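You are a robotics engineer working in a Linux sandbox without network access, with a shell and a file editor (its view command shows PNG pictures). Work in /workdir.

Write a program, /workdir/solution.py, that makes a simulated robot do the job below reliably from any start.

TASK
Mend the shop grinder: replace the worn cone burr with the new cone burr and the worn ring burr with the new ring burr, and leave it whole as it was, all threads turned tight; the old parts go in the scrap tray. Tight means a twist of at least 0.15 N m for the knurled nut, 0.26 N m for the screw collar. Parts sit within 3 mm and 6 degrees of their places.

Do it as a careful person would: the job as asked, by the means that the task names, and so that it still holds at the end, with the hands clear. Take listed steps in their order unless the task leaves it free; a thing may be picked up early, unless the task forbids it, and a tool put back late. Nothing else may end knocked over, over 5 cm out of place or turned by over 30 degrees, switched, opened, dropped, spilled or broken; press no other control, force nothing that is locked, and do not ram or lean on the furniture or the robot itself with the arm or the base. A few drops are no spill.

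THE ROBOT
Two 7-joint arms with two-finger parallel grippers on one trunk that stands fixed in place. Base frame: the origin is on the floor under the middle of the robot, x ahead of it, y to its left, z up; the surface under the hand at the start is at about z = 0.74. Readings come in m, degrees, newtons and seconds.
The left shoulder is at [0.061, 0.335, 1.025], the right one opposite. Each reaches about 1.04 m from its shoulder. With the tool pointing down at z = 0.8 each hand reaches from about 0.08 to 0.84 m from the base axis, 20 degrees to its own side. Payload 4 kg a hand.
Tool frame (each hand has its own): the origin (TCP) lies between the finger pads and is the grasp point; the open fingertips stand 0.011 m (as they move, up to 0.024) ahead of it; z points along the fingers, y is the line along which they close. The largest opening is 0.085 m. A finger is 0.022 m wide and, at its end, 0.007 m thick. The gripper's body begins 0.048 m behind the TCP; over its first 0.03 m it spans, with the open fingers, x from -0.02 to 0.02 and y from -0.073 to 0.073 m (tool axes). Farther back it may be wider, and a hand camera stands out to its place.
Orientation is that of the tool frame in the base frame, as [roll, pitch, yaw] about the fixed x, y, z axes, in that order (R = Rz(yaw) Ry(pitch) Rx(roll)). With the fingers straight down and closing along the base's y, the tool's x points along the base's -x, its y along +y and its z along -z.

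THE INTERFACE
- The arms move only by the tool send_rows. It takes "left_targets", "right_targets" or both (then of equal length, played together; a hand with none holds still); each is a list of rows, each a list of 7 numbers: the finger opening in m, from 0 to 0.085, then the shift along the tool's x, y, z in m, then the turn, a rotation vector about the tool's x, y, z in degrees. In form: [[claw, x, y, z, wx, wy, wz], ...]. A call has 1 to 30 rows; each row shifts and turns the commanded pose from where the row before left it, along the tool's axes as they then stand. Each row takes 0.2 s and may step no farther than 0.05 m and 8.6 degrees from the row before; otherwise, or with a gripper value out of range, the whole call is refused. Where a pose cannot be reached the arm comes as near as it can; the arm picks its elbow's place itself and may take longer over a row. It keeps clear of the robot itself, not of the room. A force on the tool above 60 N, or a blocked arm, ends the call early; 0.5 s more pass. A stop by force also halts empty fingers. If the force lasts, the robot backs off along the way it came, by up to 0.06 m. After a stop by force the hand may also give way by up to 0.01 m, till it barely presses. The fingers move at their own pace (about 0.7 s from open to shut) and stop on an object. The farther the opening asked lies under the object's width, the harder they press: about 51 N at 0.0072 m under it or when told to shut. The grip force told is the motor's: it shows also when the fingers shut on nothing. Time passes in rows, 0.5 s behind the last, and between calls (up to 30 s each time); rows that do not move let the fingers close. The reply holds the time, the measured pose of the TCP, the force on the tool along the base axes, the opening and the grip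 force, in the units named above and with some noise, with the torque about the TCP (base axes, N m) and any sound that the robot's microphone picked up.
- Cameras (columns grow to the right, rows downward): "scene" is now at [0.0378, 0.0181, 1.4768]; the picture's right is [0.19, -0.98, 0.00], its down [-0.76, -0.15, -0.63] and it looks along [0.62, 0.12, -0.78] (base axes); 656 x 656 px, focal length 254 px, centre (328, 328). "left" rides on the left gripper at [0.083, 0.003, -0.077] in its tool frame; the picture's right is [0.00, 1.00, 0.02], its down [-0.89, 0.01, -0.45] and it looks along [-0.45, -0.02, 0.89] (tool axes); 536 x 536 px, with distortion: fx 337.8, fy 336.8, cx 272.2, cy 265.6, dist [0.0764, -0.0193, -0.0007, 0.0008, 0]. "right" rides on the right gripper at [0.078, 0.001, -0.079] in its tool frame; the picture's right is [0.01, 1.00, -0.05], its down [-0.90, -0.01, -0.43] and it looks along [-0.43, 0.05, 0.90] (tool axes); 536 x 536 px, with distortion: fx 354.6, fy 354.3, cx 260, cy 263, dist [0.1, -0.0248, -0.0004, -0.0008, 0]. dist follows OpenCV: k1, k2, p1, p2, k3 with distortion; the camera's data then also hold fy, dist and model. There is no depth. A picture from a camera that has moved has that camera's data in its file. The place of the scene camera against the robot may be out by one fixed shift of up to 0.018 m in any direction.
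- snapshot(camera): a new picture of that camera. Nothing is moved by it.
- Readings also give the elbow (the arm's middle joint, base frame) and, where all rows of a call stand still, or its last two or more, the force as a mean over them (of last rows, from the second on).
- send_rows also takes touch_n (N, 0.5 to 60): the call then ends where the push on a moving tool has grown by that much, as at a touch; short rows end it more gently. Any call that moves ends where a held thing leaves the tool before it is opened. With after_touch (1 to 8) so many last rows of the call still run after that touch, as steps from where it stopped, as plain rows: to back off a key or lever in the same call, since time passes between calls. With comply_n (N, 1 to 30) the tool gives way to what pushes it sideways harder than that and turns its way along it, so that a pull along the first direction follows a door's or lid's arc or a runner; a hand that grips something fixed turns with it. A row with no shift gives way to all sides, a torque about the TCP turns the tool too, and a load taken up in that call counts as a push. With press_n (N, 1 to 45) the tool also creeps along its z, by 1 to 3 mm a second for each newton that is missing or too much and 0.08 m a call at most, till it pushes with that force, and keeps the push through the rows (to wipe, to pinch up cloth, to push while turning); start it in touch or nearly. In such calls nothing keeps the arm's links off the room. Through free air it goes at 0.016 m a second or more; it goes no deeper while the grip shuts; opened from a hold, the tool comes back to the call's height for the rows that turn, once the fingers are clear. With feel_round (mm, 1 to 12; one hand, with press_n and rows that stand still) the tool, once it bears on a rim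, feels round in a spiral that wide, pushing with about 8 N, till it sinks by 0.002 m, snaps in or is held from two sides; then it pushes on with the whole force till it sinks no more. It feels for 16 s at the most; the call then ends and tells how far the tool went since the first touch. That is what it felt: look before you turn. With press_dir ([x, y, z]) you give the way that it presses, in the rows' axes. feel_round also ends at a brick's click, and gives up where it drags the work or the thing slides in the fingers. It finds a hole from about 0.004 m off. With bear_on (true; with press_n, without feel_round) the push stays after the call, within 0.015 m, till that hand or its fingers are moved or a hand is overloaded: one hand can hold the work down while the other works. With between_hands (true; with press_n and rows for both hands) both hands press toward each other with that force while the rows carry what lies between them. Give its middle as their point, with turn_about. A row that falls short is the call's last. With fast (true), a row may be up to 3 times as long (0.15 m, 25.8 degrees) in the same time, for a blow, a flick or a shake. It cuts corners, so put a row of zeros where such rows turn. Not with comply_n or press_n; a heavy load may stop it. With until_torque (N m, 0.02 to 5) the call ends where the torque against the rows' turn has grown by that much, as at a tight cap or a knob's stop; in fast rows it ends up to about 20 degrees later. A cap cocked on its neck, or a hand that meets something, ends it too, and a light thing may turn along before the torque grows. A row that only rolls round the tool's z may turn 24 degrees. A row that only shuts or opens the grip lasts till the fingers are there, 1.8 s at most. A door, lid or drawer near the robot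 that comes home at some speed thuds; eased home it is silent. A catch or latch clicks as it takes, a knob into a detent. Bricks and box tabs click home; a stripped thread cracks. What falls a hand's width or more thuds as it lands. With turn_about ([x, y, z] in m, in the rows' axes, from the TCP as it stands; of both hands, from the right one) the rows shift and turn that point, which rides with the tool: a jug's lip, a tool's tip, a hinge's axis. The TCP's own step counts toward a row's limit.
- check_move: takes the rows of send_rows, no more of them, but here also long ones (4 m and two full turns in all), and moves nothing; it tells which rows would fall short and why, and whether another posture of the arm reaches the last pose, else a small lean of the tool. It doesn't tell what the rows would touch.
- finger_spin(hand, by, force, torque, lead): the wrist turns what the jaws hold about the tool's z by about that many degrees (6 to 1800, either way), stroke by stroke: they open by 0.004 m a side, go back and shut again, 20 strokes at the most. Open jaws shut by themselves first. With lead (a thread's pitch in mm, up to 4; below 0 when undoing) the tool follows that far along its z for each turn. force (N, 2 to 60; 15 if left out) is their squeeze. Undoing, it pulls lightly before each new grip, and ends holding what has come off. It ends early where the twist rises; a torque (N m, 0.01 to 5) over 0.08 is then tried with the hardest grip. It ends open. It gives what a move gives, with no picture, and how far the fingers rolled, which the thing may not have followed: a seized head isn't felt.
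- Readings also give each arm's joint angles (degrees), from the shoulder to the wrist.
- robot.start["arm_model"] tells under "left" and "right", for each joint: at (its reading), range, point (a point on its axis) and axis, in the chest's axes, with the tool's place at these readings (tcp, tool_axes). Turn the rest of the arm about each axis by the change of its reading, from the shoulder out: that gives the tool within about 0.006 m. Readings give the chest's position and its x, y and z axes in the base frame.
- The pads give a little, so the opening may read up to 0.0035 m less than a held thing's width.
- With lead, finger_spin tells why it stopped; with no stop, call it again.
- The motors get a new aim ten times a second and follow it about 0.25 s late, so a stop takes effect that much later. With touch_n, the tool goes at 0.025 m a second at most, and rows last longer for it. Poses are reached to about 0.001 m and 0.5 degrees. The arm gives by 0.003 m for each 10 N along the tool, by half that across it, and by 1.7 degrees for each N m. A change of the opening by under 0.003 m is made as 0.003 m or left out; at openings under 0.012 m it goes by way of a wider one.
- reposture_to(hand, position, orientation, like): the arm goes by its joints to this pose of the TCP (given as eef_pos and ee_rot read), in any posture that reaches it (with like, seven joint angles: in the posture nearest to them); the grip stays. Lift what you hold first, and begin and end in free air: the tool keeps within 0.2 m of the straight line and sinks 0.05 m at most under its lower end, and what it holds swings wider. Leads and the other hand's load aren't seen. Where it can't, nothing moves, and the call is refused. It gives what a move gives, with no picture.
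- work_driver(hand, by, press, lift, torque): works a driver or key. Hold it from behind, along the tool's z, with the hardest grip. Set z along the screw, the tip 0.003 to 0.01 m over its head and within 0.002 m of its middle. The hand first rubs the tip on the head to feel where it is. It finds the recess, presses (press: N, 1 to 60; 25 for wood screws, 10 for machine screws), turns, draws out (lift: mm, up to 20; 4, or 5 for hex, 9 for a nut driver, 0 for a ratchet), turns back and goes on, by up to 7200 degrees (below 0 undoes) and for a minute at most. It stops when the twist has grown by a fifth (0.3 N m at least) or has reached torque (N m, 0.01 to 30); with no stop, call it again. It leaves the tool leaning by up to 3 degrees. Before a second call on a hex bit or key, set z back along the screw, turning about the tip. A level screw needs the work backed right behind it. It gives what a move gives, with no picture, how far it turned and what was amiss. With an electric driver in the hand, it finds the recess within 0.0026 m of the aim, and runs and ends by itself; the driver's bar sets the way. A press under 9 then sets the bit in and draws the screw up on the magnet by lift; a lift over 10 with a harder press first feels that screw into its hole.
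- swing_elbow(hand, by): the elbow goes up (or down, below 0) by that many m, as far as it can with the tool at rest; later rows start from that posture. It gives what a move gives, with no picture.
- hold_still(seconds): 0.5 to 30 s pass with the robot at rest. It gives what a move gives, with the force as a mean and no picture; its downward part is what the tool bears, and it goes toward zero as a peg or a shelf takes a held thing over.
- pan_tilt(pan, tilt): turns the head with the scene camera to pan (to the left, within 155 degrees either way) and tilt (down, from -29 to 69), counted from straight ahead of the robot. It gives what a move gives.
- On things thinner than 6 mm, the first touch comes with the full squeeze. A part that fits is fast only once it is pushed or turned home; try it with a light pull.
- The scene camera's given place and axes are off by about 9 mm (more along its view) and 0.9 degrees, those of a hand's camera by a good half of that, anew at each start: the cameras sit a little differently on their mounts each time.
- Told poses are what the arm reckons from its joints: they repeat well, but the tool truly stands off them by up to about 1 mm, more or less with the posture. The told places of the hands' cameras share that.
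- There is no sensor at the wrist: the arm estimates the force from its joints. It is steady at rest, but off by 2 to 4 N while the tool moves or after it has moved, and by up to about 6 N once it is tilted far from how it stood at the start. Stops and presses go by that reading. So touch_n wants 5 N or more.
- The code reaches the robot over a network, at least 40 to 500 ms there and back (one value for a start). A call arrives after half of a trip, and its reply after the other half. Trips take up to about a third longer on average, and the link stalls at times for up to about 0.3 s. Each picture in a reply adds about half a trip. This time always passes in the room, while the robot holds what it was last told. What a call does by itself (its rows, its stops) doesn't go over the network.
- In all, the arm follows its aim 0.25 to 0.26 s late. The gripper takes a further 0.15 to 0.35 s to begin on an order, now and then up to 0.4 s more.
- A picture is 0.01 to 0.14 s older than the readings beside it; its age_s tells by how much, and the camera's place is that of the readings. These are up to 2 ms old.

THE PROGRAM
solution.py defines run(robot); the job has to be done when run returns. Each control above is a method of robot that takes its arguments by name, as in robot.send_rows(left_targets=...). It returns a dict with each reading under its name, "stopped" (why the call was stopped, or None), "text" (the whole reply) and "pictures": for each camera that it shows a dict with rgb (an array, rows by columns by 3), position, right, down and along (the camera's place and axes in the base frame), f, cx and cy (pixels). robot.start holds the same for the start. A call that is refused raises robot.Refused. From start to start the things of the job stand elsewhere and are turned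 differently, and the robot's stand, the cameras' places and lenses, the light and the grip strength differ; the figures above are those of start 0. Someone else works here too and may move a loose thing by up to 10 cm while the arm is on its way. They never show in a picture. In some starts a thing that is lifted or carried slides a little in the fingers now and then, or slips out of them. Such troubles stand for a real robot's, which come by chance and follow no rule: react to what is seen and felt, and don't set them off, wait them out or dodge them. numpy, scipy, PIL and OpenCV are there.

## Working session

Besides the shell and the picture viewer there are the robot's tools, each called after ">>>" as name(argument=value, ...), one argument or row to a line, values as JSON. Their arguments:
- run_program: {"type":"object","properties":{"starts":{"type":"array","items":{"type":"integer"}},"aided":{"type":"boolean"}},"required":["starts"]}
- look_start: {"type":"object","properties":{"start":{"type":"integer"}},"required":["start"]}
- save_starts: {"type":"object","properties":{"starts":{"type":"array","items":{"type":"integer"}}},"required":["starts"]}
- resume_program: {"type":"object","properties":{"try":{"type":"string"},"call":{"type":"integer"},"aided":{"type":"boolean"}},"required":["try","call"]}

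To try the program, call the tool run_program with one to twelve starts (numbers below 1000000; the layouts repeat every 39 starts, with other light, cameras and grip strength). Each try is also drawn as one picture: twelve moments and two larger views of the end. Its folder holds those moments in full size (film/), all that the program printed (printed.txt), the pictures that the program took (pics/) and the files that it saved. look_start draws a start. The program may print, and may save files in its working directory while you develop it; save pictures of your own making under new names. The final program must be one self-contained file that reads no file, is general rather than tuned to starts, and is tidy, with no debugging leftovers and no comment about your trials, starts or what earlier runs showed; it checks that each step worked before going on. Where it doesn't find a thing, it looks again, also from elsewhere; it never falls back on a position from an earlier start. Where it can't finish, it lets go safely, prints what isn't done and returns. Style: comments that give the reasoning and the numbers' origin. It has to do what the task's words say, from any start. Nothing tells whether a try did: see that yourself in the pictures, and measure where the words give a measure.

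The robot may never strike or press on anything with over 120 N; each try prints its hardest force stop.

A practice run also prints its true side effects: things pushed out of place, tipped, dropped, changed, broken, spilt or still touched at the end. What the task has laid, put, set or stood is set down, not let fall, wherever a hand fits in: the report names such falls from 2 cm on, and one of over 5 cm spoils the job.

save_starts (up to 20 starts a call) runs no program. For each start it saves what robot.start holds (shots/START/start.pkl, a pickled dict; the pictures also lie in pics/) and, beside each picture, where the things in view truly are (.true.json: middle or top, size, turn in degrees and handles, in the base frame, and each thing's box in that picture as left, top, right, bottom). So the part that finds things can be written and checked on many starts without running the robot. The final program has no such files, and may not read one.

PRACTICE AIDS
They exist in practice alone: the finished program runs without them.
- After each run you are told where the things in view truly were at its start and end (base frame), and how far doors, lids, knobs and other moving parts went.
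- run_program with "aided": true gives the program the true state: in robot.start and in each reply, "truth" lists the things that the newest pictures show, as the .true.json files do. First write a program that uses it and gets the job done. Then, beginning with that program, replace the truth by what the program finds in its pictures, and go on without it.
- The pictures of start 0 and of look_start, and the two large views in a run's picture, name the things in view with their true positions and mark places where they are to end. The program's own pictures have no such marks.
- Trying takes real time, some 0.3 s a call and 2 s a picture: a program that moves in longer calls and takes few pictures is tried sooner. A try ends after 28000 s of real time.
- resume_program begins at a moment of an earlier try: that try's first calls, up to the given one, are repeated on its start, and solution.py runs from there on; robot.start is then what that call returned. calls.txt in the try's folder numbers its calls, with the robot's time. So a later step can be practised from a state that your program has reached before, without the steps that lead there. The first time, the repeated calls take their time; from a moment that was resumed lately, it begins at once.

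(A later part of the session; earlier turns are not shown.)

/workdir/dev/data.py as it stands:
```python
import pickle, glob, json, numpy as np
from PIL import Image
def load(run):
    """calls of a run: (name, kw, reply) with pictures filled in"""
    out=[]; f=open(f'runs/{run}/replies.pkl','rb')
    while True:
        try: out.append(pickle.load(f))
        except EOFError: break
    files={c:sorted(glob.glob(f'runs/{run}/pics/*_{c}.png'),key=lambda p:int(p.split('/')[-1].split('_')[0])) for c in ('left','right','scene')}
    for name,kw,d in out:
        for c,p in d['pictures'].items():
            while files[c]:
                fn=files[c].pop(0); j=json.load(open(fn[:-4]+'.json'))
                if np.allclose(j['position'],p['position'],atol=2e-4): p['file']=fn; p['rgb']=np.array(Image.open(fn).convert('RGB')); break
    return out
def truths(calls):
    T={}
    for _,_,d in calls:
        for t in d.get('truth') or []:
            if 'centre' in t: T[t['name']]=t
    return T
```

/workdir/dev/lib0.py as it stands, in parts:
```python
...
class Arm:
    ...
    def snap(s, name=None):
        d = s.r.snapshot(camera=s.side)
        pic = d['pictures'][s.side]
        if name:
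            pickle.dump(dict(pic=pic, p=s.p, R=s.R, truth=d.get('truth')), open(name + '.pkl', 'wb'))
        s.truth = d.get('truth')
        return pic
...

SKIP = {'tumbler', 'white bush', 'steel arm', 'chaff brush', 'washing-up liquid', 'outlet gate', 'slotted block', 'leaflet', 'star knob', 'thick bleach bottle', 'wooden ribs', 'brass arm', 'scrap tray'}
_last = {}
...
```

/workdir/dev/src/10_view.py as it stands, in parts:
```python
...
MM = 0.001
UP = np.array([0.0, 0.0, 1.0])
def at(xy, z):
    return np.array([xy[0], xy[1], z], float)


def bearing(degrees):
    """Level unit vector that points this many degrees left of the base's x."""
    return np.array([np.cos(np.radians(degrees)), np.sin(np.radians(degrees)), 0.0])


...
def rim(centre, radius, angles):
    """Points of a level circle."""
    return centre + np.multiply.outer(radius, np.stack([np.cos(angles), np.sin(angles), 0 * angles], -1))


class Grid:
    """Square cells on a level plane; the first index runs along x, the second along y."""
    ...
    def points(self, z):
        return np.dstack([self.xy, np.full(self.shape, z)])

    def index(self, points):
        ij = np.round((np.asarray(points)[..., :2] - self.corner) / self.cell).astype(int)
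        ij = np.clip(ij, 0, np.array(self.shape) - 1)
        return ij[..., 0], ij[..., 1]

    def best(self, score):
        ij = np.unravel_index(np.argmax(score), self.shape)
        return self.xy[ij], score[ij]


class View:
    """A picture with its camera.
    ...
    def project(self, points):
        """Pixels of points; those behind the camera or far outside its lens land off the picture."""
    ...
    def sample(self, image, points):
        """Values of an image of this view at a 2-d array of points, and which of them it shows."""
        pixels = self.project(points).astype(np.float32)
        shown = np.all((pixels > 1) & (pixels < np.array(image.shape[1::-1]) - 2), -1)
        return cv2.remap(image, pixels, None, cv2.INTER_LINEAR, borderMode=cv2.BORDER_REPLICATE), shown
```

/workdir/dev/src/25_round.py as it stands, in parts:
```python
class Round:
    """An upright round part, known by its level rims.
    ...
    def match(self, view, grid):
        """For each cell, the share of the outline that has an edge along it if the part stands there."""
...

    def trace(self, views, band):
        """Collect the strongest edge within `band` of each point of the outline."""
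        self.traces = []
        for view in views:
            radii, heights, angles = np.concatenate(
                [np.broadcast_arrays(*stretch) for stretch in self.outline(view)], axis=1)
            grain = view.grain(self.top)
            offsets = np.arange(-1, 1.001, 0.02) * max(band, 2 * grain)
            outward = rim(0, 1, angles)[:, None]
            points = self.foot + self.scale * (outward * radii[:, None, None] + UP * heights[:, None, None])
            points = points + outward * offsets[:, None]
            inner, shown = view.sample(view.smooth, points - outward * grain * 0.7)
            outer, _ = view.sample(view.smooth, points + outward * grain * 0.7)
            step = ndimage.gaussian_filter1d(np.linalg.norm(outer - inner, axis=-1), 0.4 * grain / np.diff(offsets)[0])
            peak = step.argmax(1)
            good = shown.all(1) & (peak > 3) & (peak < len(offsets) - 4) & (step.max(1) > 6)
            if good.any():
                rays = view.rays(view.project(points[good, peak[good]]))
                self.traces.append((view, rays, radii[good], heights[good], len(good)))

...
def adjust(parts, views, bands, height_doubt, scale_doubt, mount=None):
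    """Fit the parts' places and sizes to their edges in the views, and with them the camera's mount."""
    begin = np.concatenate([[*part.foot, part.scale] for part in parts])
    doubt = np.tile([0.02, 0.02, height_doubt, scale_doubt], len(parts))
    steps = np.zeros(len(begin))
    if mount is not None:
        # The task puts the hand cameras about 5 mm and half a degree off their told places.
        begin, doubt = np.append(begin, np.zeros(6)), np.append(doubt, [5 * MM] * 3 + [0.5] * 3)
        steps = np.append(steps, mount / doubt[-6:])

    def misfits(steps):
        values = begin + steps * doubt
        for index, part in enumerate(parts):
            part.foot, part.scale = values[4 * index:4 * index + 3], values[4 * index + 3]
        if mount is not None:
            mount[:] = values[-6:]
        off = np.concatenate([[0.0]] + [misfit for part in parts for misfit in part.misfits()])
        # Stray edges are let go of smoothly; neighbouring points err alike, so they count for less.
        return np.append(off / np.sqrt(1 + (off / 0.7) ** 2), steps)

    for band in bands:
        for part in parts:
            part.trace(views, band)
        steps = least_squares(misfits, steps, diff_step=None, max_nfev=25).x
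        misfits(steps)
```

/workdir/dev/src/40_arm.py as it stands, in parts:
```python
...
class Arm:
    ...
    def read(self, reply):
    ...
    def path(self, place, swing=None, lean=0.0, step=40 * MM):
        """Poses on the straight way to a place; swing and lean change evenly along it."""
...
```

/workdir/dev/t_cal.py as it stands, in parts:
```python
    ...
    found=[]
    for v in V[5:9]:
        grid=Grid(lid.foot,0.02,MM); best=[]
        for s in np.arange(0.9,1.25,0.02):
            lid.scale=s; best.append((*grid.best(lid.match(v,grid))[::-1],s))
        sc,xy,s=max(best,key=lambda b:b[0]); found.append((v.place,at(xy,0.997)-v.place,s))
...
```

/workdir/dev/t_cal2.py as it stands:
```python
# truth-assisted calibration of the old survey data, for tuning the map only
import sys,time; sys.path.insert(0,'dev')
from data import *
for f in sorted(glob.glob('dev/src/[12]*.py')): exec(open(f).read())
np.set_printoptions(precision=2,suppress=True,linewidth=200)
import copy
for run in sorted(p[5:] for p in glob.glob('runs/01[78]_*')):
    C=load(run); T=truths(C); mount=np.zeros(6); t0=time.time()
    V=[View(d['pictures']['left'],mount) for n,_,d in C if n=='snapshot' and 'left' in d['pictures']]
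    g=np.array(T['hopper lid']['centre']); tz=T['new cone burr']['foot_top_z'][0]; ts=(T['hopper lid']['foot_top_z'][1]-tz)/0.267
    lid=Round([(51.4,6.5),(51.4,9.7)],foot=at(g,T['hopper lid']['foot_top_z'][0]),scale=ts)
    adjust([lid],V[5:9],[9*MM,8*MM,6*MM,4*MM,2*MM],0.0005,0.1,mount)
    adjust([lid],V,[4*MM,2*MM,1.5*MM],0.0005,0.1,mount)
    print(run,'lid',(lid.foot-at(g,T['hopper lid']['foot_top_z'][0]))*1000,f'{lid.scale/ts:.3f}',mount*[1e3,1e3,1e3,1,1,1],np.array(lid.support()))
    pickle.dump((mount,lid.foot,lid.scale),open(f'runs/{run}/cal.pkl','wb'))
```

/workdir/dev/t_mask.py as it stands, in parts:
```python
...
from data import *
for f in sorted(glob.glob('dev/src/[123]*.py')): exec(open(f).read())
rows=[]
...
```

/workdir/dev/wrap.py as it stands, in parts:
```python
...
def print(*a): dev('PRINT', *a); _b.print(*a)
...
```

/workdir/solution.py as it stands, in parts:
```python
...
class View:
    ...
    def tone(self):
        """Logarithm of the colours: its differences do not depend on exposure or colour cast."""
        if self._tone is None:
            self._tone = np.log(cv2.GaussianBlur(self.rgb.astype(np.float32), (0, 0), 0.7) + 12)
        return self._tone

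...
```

View /workdir/pics/a.png

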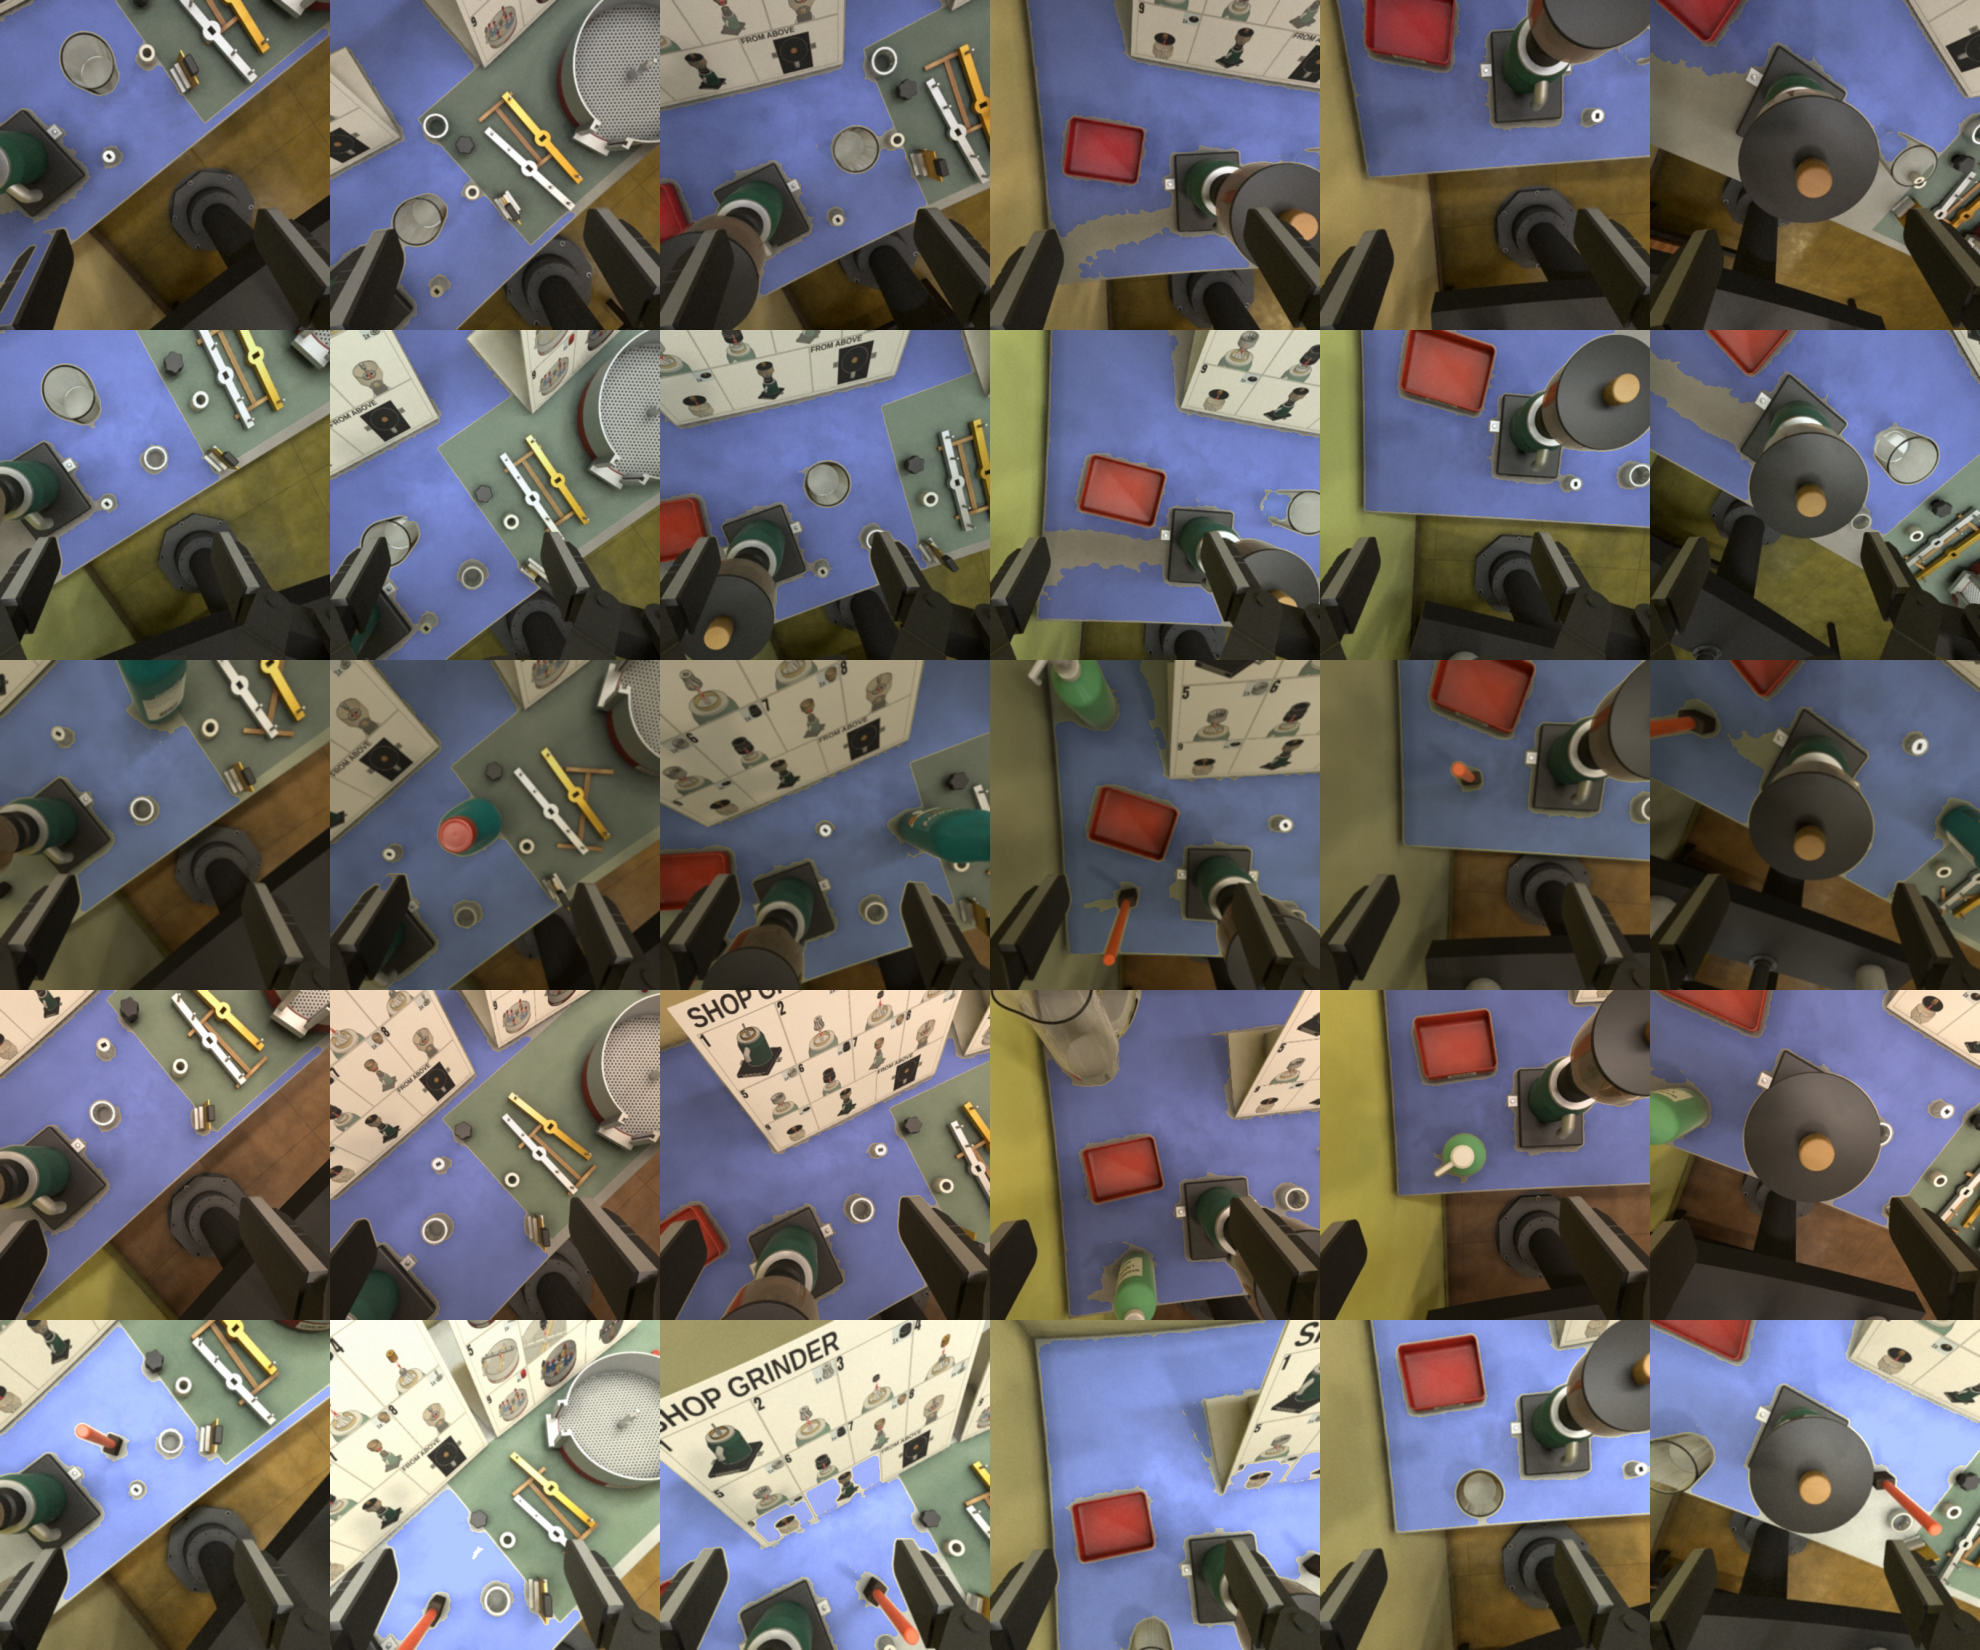

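```bash
cd /workdir && python - <<'E'
s=open('dev/src/25_round.py').read()
s=s.replace('''        # The task puts the hand cameras about 5 mm and half a degree off their told places.
        begin, doubt = np.append(begin, np.zeros(6)), np.append(doubt, [5 * MM] * 3 + [0.5] * 3)''','''        # The task puts the hand cameras about 5 mm (more along the view) and half a degree off.
        begin, doubt = np.append(begin, np.zeros(6)), np.append(doubt, [4 * MM, 4 * MM, 10 * MM, 0.5, 0.5, 0.5])''')
s=s.replace('''    def trace(self, views, band):''','''    def snap(self, views, half, cell=MM):
        """Shift sideways to where the views match best; returns how well they do."""
        grid = Grid(self.foot, half, cell)
        xy, score = grid.best(np.mean([self.match(view, grid) for view in views], 0))
        self.foot = at(xy, self.foot[2])
        return score

    def trace(self, views, band):''')
s=s.replace('''        for part in parts:
            part.trace(views, band)
''','''        for part in parts if band else []:
            part.trace(views, band)
''')
open('dev/src/25_round.py','w').write(s)
s=open('dev/t_cal2.py').read()
s=s.replace("""    adjust([lid],V[5:9],[9*MM,8*MM,6*MM,4*MM,2*MM],0.0005,0.1,mount)
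    adjust([lid],V,[4*MM,2*MM,1.5*MM],0.0005,0.1,mount)""","""    for v in V[5:9]:
        P=[Round(lid.rims/MM,None,lid.foot,s) for s in np.arange(0.9,1.25,0.02)]; p=max(P,key=lambda p:p.snap([v],0.02)); p.trace([v],2*MM); lid.traces+=p.traces
    adjust([lid],V[5:9],[0,2*MM],0.0005,0.002,mount)
    adjust([lid],V,[4*MM,2*MM,1.5*MM],0.0005,0.1,mount)""")
open('dev/t_cal2.py','w').write(s)
E
python dev/t_cal2.py
cat > dev/src/30_bench.py <<'E'


def bare_ground(view, axis):
    """Masks of the pixels that show the bare table, and the table or its mat; `axis` is the grinder's foot."""
    light = view.tone.mean(-1)
    tint = cv2.GaussianBlur(view.tone - light[..., None], (0, 0), 1.8)
    slope = cv2.GaussianBlur(np.hypot(*np.gradient(cv2.GaussianBlur(light, (0, 0), 0.8))), (0, 0), 1.0)
    # The table is what is grey, even and lighter than the fingers all around the grinder.
    pixels = np.round(view.project(Grid(axis, 0.22, 4 * MM).points(axis[2]))).astype(int).reshape(-1, 2)
    columns, rows = pixels[np.all((pixels >= 0) & (pixels < light.shape[::-1]), -1)].T
    near = np.zeros(light.shape, bool)
    near[rows, columns] = True
    near &= (slope < 0.02) & (np.linalg.norm(tint, axis=-1) < 0.3)
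    if near.sum() < 200:
        return np.zeros((2, *light.shape), bool)
    near &= light > np.percentile(light[near], 80) - 0.4
    even = slope < np.clip(3.2 * np.median(slope[near]), 0.011, 0.022)
    tint, light = tint - np.median(tint[near], 0), light - np.median(light[near])
    even &= (light > -0.5) & (light < 0.3)

    def patches(mask):
        disc = cv2.getStructuringElement(cv2.MORPH_ELLIPSE, (11, 11))
        return ndimage.label(cv2.morphologyEx(np.uint8(mask), cv2.MORPH_OPEN, disc))[0]

    # Only wide patches count: the table also shows through a glass, but fenced in by its rim.
    labels = patches(even & (np.linalg.norm(tint, axis=-1) < 0.09))
    table = (labels > 0) & ((np.bincount(labels.ravel()) > 9000) & (np.bincount(labels.ravel(), near.ravel()) > 100))[labels]
    labels = patches(even & (np.linalg.norm(tint - [-0.09, 0.07, 0.02], axis=-1) < 0.07))
    return table, table | (labels > 0) & (np.bincount(labels.ravel()) > 4000)[labels]


def carve(views, grid, axis):
    """Greatest height that things can have over each cell: wherever a view sees the ground, its ray is free."""
    heights = np.full(grid.shape, 0.3)
    on_table = np.zeros(grid.shape, bool)
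    for view in views:
        table, ground = np.uint8(bare_ground(view, axis))
        on_table |= np.logical_and(*view.sample(table, grid.points(axis[2])))
        for level in np.arange(0, 0.3, 0.01):
            free = np.logical_and(*view.sample(ground, grid.points(axis[2] + level)))
            heights[free] = np.minimum(heights[free], level)
    return heights, on_table
E
cat > dev/t_map.py <<'E'
import sys,time; sys.path.insert(0,'dev')
from data import *
for f in sorted(glob.glob('dev/src/[123]*.py')): exec(open(f).read())
ims=[]
for run in sorted(p[5:] for p in glob.glob('runs/01[78]_*')):
    C=load(run); mount,foot,scale=pickle.load(open(f'runs/{run}/cal.pkl','rb')); T=truths(C)
    V=[View(d['pictures']['left'],mount) for n,_,d in C if n=='snapshot' and 'left' in d['pictures']]
    axis=foot-UP*0.236*scale; g=Grid(axis+[0.02,-0.05,0],[0.36,0.47],0.004)
    H,tab=carve(V[:9],g,axis)
    im=cv2.applyColorMap(np.uint8(H/0.3*255),cv2.COLORMAP_TURBO)[...,::-1].copy(); im[tab]=0
    im=cv2.resize(im[::-1,::-1],None,fx=2,fy=2,interpolation=cv2.INTER_NEAREST)
    for n,t in T.items():
        if n in('leaflet','washing-up liquid','thick bleach bottle','chaff brush','tumbler') or 'jug' in n:
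            i,j=g.index(t['centre']); p=(int(2*(g.shape[1]-j)),int(2*(g.shape[0]-i))); cv2.circle(im,p,3,(255,255,255),-1); cv2.putText(im,f"{n[:4]}{t['size'][2]*100:.0f}",(p[0]+15,p[1]-15),0,0.45,(255,255,255))
    cv2.putText(im,run,(5,15),0,0.5,(255,255,255)); ims.append(im)
Image.fromarray(np.vstack([np.hstack(ims[i:i+4]) for i in range(0,16,4)])).save('pics/a.png')
E
time python dev/t_map.py
```

```text
017_start0 lid [-1.16 -0.67 -0.47] 1.006 [-0.13  5.43 -7.26  0.31 -0.16  0.05] [0.64 0.49 0.35 0.85 0.89 0.9  0.89]
017_start25 lid [ 0.59  0.25 -0.31] 1.003 [ 2.86  0.56 14.58  0.53 -0.39 -0.01] [0.42 0.5  0.33 0.93 0.86 0.92 0.86]
017_start29 lid [ 0.83 -1.35 -0.03] 1.005 [ -2.11   1.62 -11.07   0.17  -0.21  -0.04] [0.47 0.42 0.7  0.88 0.93 0.79 0.9 ]
017_start34 lid [ 0.51 -0.06 -0.27] 1.002 [-2.54 -1.53  1.73  0.56 -0.29  0.22] [0.48 0.47 0.32 0.89 0.93 0.92 0.96]
018_start12 lid [ 0.35  0.08 -0.75] 0.997 [ 4.86 -3.89 -0.53 -0.33  0.16 -0.15] [0.38 0.32 0.36 0.93 0.94 0.94 0.95 0.81]
018_start13 lid [ 0.31 -1.34 -0.04] 1.003 [ 0.55 -0.01 -9.91 -0.21  0.22 -0.21] [0.01 0.56 0.66 0.5  0.9  0.88 0.88 0.89 0.99]
018_start14 lid [-0.34  0.07 -0.03] 1.002 [ 1.15  9.56 14.89  0.47  0.29  0.35] [0.24 0.2  0.39 0.88 0.83 0.79 0.82 0.96]
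018_start15 lid [ 0.41 -0.65 -0.38] 1.001 [ 4.91  3.64  1.41 -0.02  0.39  0.21] [0.21 0.38 0.5  0.82 0.78 0.79 0.93 1.  ]
018_start17 lid [ 0.71 -0.12 -0.28] 1.002 [-2.08 -0.44 -4.86 -0.33 -0.38 -0.53] [0.24 0.51 0.04 0.96 0.76 0.89 0.88 0.82]
018_start21 lid [-0.6  -0.3  -0.74] 0.995 [-1.96  1.03  6.29 -0.84  0.22 -0.14] [0.19 0.35 0.07 0.62 0.84 0.9  0.92 0.96]
018_start24 lid [ 0.57 -0.14 -0.12] 0.989 [-0.38  0.44  7.65 -0.11 -0.21  0.34] [0.01 0.14 0.2  0.25 0.96 0.86 0.88 0.93 0.92]
018_start28 lid [ 0.03 -0.02 -0.08] 1.000 [ 3.22  1.12 -3.23  0.22 -0.12  0.18] [0.12 0.27 0.92 0.77 0.69 0.85 0.8 ]
018_start3 lid [-0.84 -0.06  0.3 ] 1.004 [ 6.34  8.99  3.19 -0.36  0.5   0.46] [0.56 0.43 0.34 0.73 0.93 0.95 0.93 0.97]
018_start31 lid [-0.41  1.25  0.78] 1.000 [-0.31 -2.88 10.93  0.01 -0.19 -0.22] [0.23 0.83 0.19 0.92 0.7  0.26 0.47 0.97]
018_start35 lid [-0.63  0.62  0.08] 1.002 [ 1.71 -1.51  7.08 -0.03 -0.02 -0.27] [0.16 0.27 0.29 0.92 0.9  0.89 0.9  0.97]
018_start38 lid [-1.69 -0.4  -0.15] 1.001 [ 0.54 -4.77  2.22 -0.42 -0.55 -0.02] [0.3  0.24 0.75 0.97 0.88 0.93 0.24]
real	0m20.800s
user	0m20.732s
sys	0m0.264s
```

View /workdir/pics/a.png

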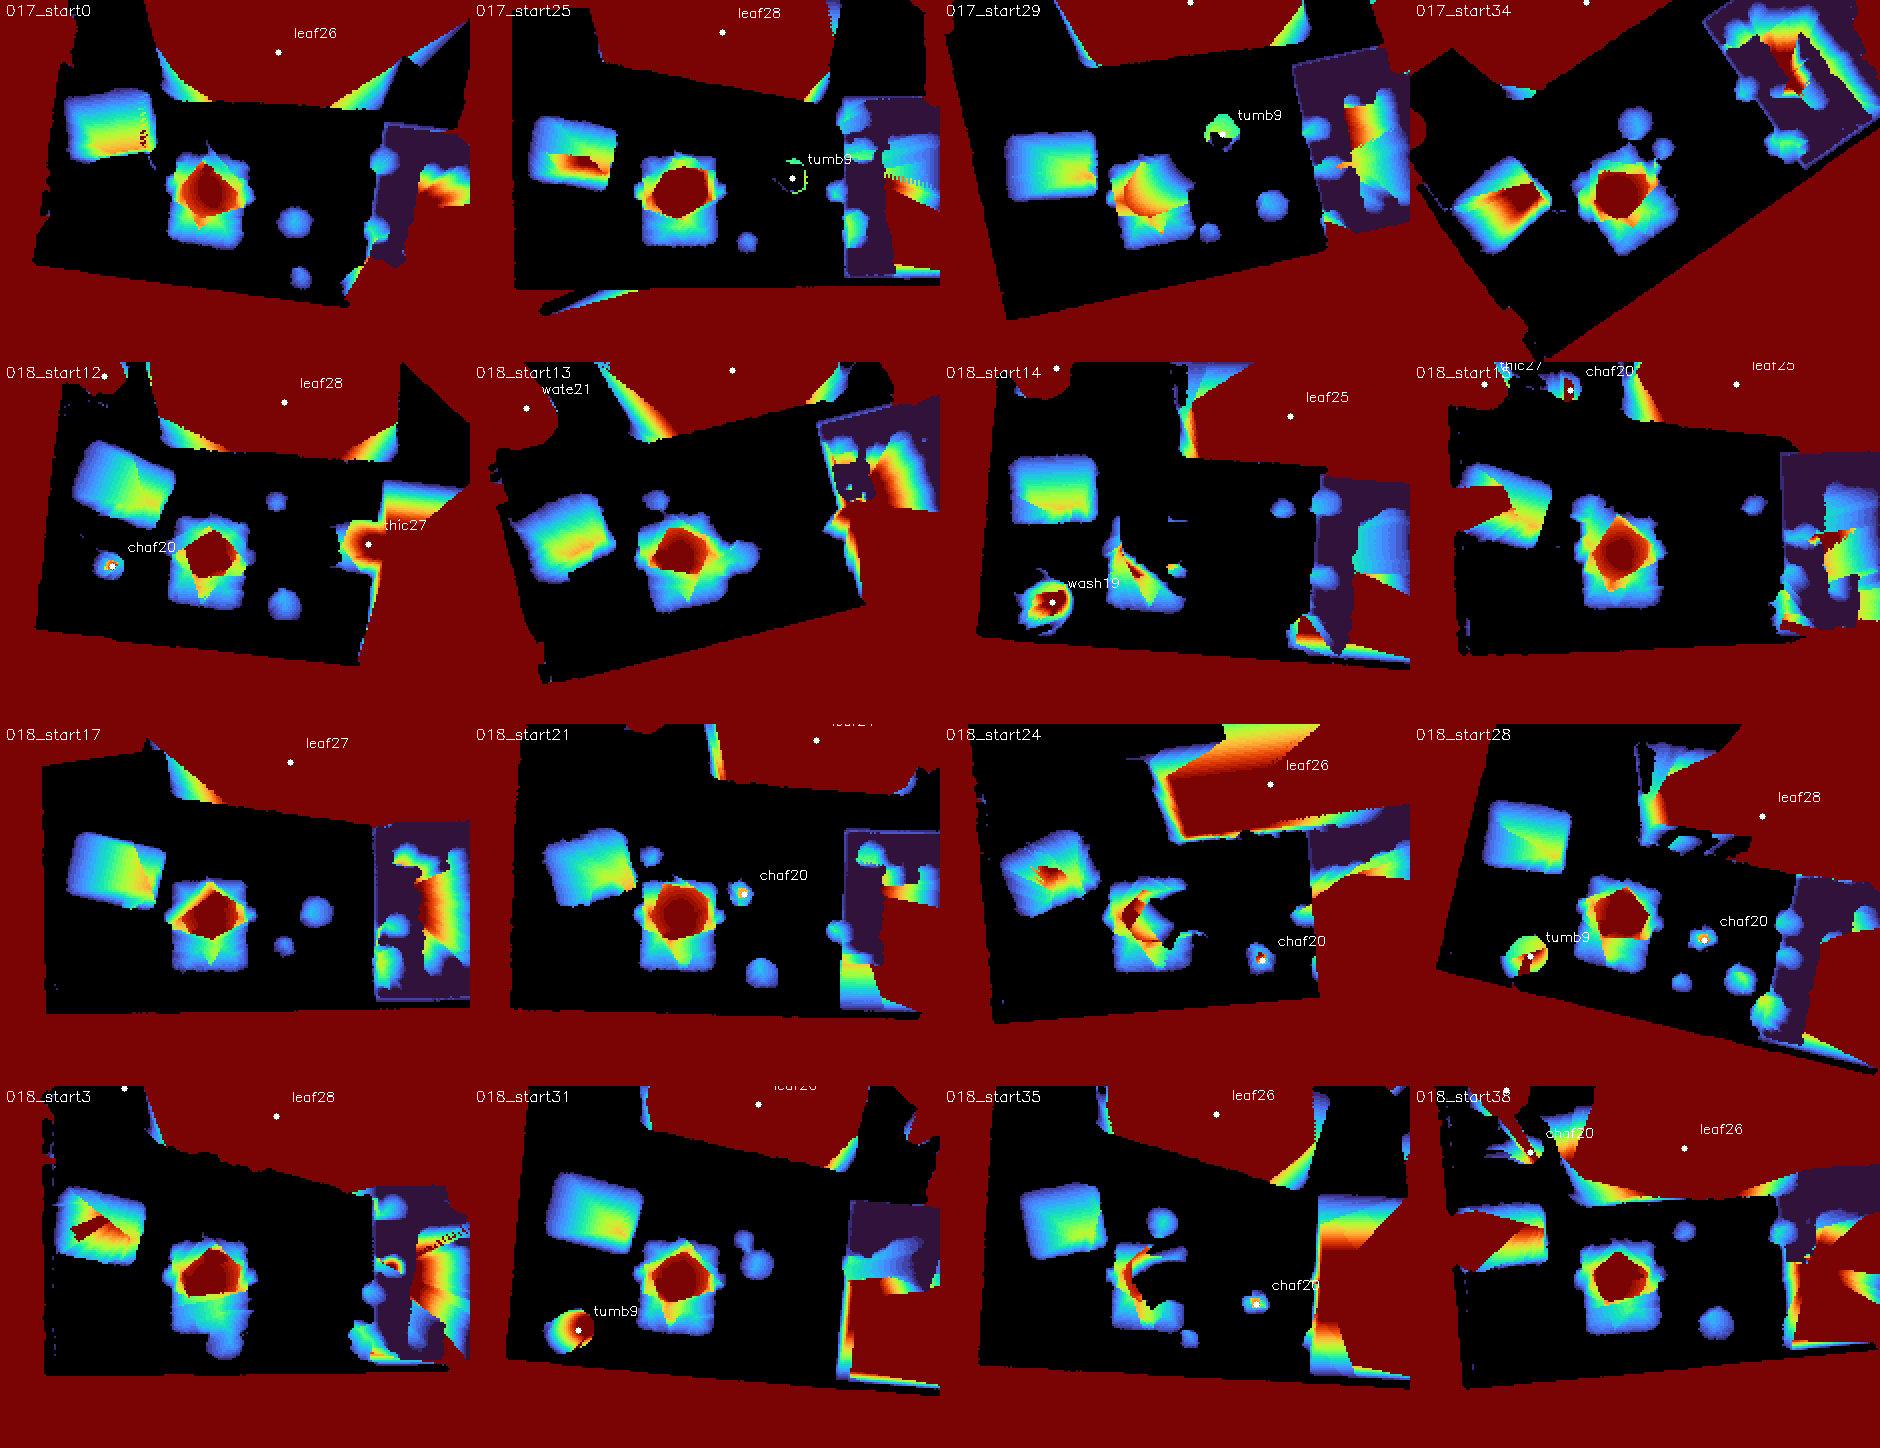

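```bash
cd /workdir && cat > /tmp/t.py <<'E'
import sys,time; sys.path.insert(0,'dev')
from data import *
for f in sorted(glob.glob('dev/src/[123]*.py')): exec(open(f).read())
np.set_printoptions(precision=2,suppress=True,linewidth=200)
ims=[]
for run in sorted(p[5:] for p in glob.glob('runs/01[78]_*')):
    C=load(run); mount,foot,scale=pickle.load(open(f'runs/{run}/cal.pkl','rb')); T=truths(C)
    V=[View(d['pictures']['left'],mount) for n,_,d in C if n=='snapshot' and 'left' in d['pictures']]
    axis=foot-UP*0.236*scale
    y=T['bean hopper']['yaw']+90; fw=bearing(y); lf=bearing(y+90); o=[]
    for v in V[:3]:
        u=np.linspace(-0.12,0.12,60)[:,None,None]*fw
        a,sa=v.sample(v.tone,axis+u-np.linspace(.33,.38,10)[:,None]*lf); b,sb=v.sample(v.tone,axis+u-np.linspace(.15,.25,10)[:,None]*lf)
        if sa.sum()>50: d=np.median(a[sa],0)-np.median(b[sb],0); o.append(f'{d-d.mean()} {d.mean():.2f}')
    print(run,*o)
    if 'tumbler' in T:
      for v in V[:9]:
        p=v.project(np.array(T['tumbler']['centre']))
        if np.all((p>10)&(p<526)) and np.linalg.norm(T['tumbler']['centre']-axis)<0.3:
            m=bare_ground(v,axis)[1]; im=v.smooth.copy(); im[m]=im[m]*[0.85,0.9,1.2]
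            ims.append(cv2.resize(cv2.getRectSubPix(np.clip(im,0,255).astype(np.uint8),(160,160),tuple(p)),(260,260)))
while len(ims)%7: ims.append(ims[0]*0)
Image.fromarray(np.vstack([np.hstack(ims[i:i+7]) for i in range(0,len(ims),7)])).save('pics/a.png')
E
python /tmp/t.py
```

```text
017_start0 [-0.05  0.08 -0.03] -0.51 [-0.06  0.08 -0.02] -0.46 [-0.04  0.08 -0.04] -0.53
017_start25 [-0.04  0.04 -0.01] -0.32 [-0.05  0.04  0.01] -0.28 [-0.03  0.03  0.  ] -0.31
017_start29 [-0.06  0.06 -0.  ] -0.22 [-0.06  0.06 -0.  ] -0.19 [-0.06  0.06  0.  ] -0.18
017_start34 [-0.04  0.07 -0.03] -0.45 [-0.05  0.07 -0.02] -0.41 [-0.05  0.07 -0.03] -0.45
018_start12 [-0.03  0.    0.03] -0.31 [-0.06 -0.    0.06] -0.28 [-0.08  0.    0.08] -0.33
018_start13 [-0.03  0.05 -0.02] -0.42 [-0.03  0.05 -0.01] -0.37 [-0.03  0.03  0.  ] -0.40
018_start14 [-0.04  0.07 -0.03] -0.20 [-0.04  0.07 -0.03] -0.18 [-0.04  0.07 -0.02] -0.15
018_start15 [-0.03  0.05 -0.02] -0.38 [-0.04  0.04 -0.  ] -0.35 [-0.03  0.04 -0.  ] -0.38
018_start17 [-0.05  0.06 -0.01] -0.44 [-0.06  0.06  0.  ] -0.37 [-0.06  0.05  0.01] -0.40
018_start21 [-0.03  0.06 -0.03] -0.47 [-0.04  0.06 -0.02] -0.42 [-0.04  0.06 -0.02] -0.42
018_start24 [-0.02  0.06 -0.04] -0.27 [-0.02  0.05 -0.03] -0.25 [ 0.01  0.   -0.01] -0.47
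018_start28 [-0.05  0.08 -0.02] -0.47 [-0.04  0.07 -0.03] -0.43 [-0.06  0.07 -0.01] -0.40
018_start3 [-0.03  0.04 -0.  ] -0.40 [-0.03  0.03 -0.  ] -0.36 [-0.04  0.03  0.01] -0.38
018_start31 [-0.04  0.05 -0.02] -0.59 [-0.04  0.04 -0.  ] -0.52 [-0.04  0.05 -0.  ] -0.57
018_start35 [-0.03  0.05 -0.02] -0.24 [-0.03  0.05 -0.02] -0.19 [-0.04  0.04 -0.  ] -0.24
018_start38 [-0.03  0.06 -0.03] -0.61 [-0.03  0.06 -0.03] -0.55 [-0.03  0.06 -0.03] -0.56
```

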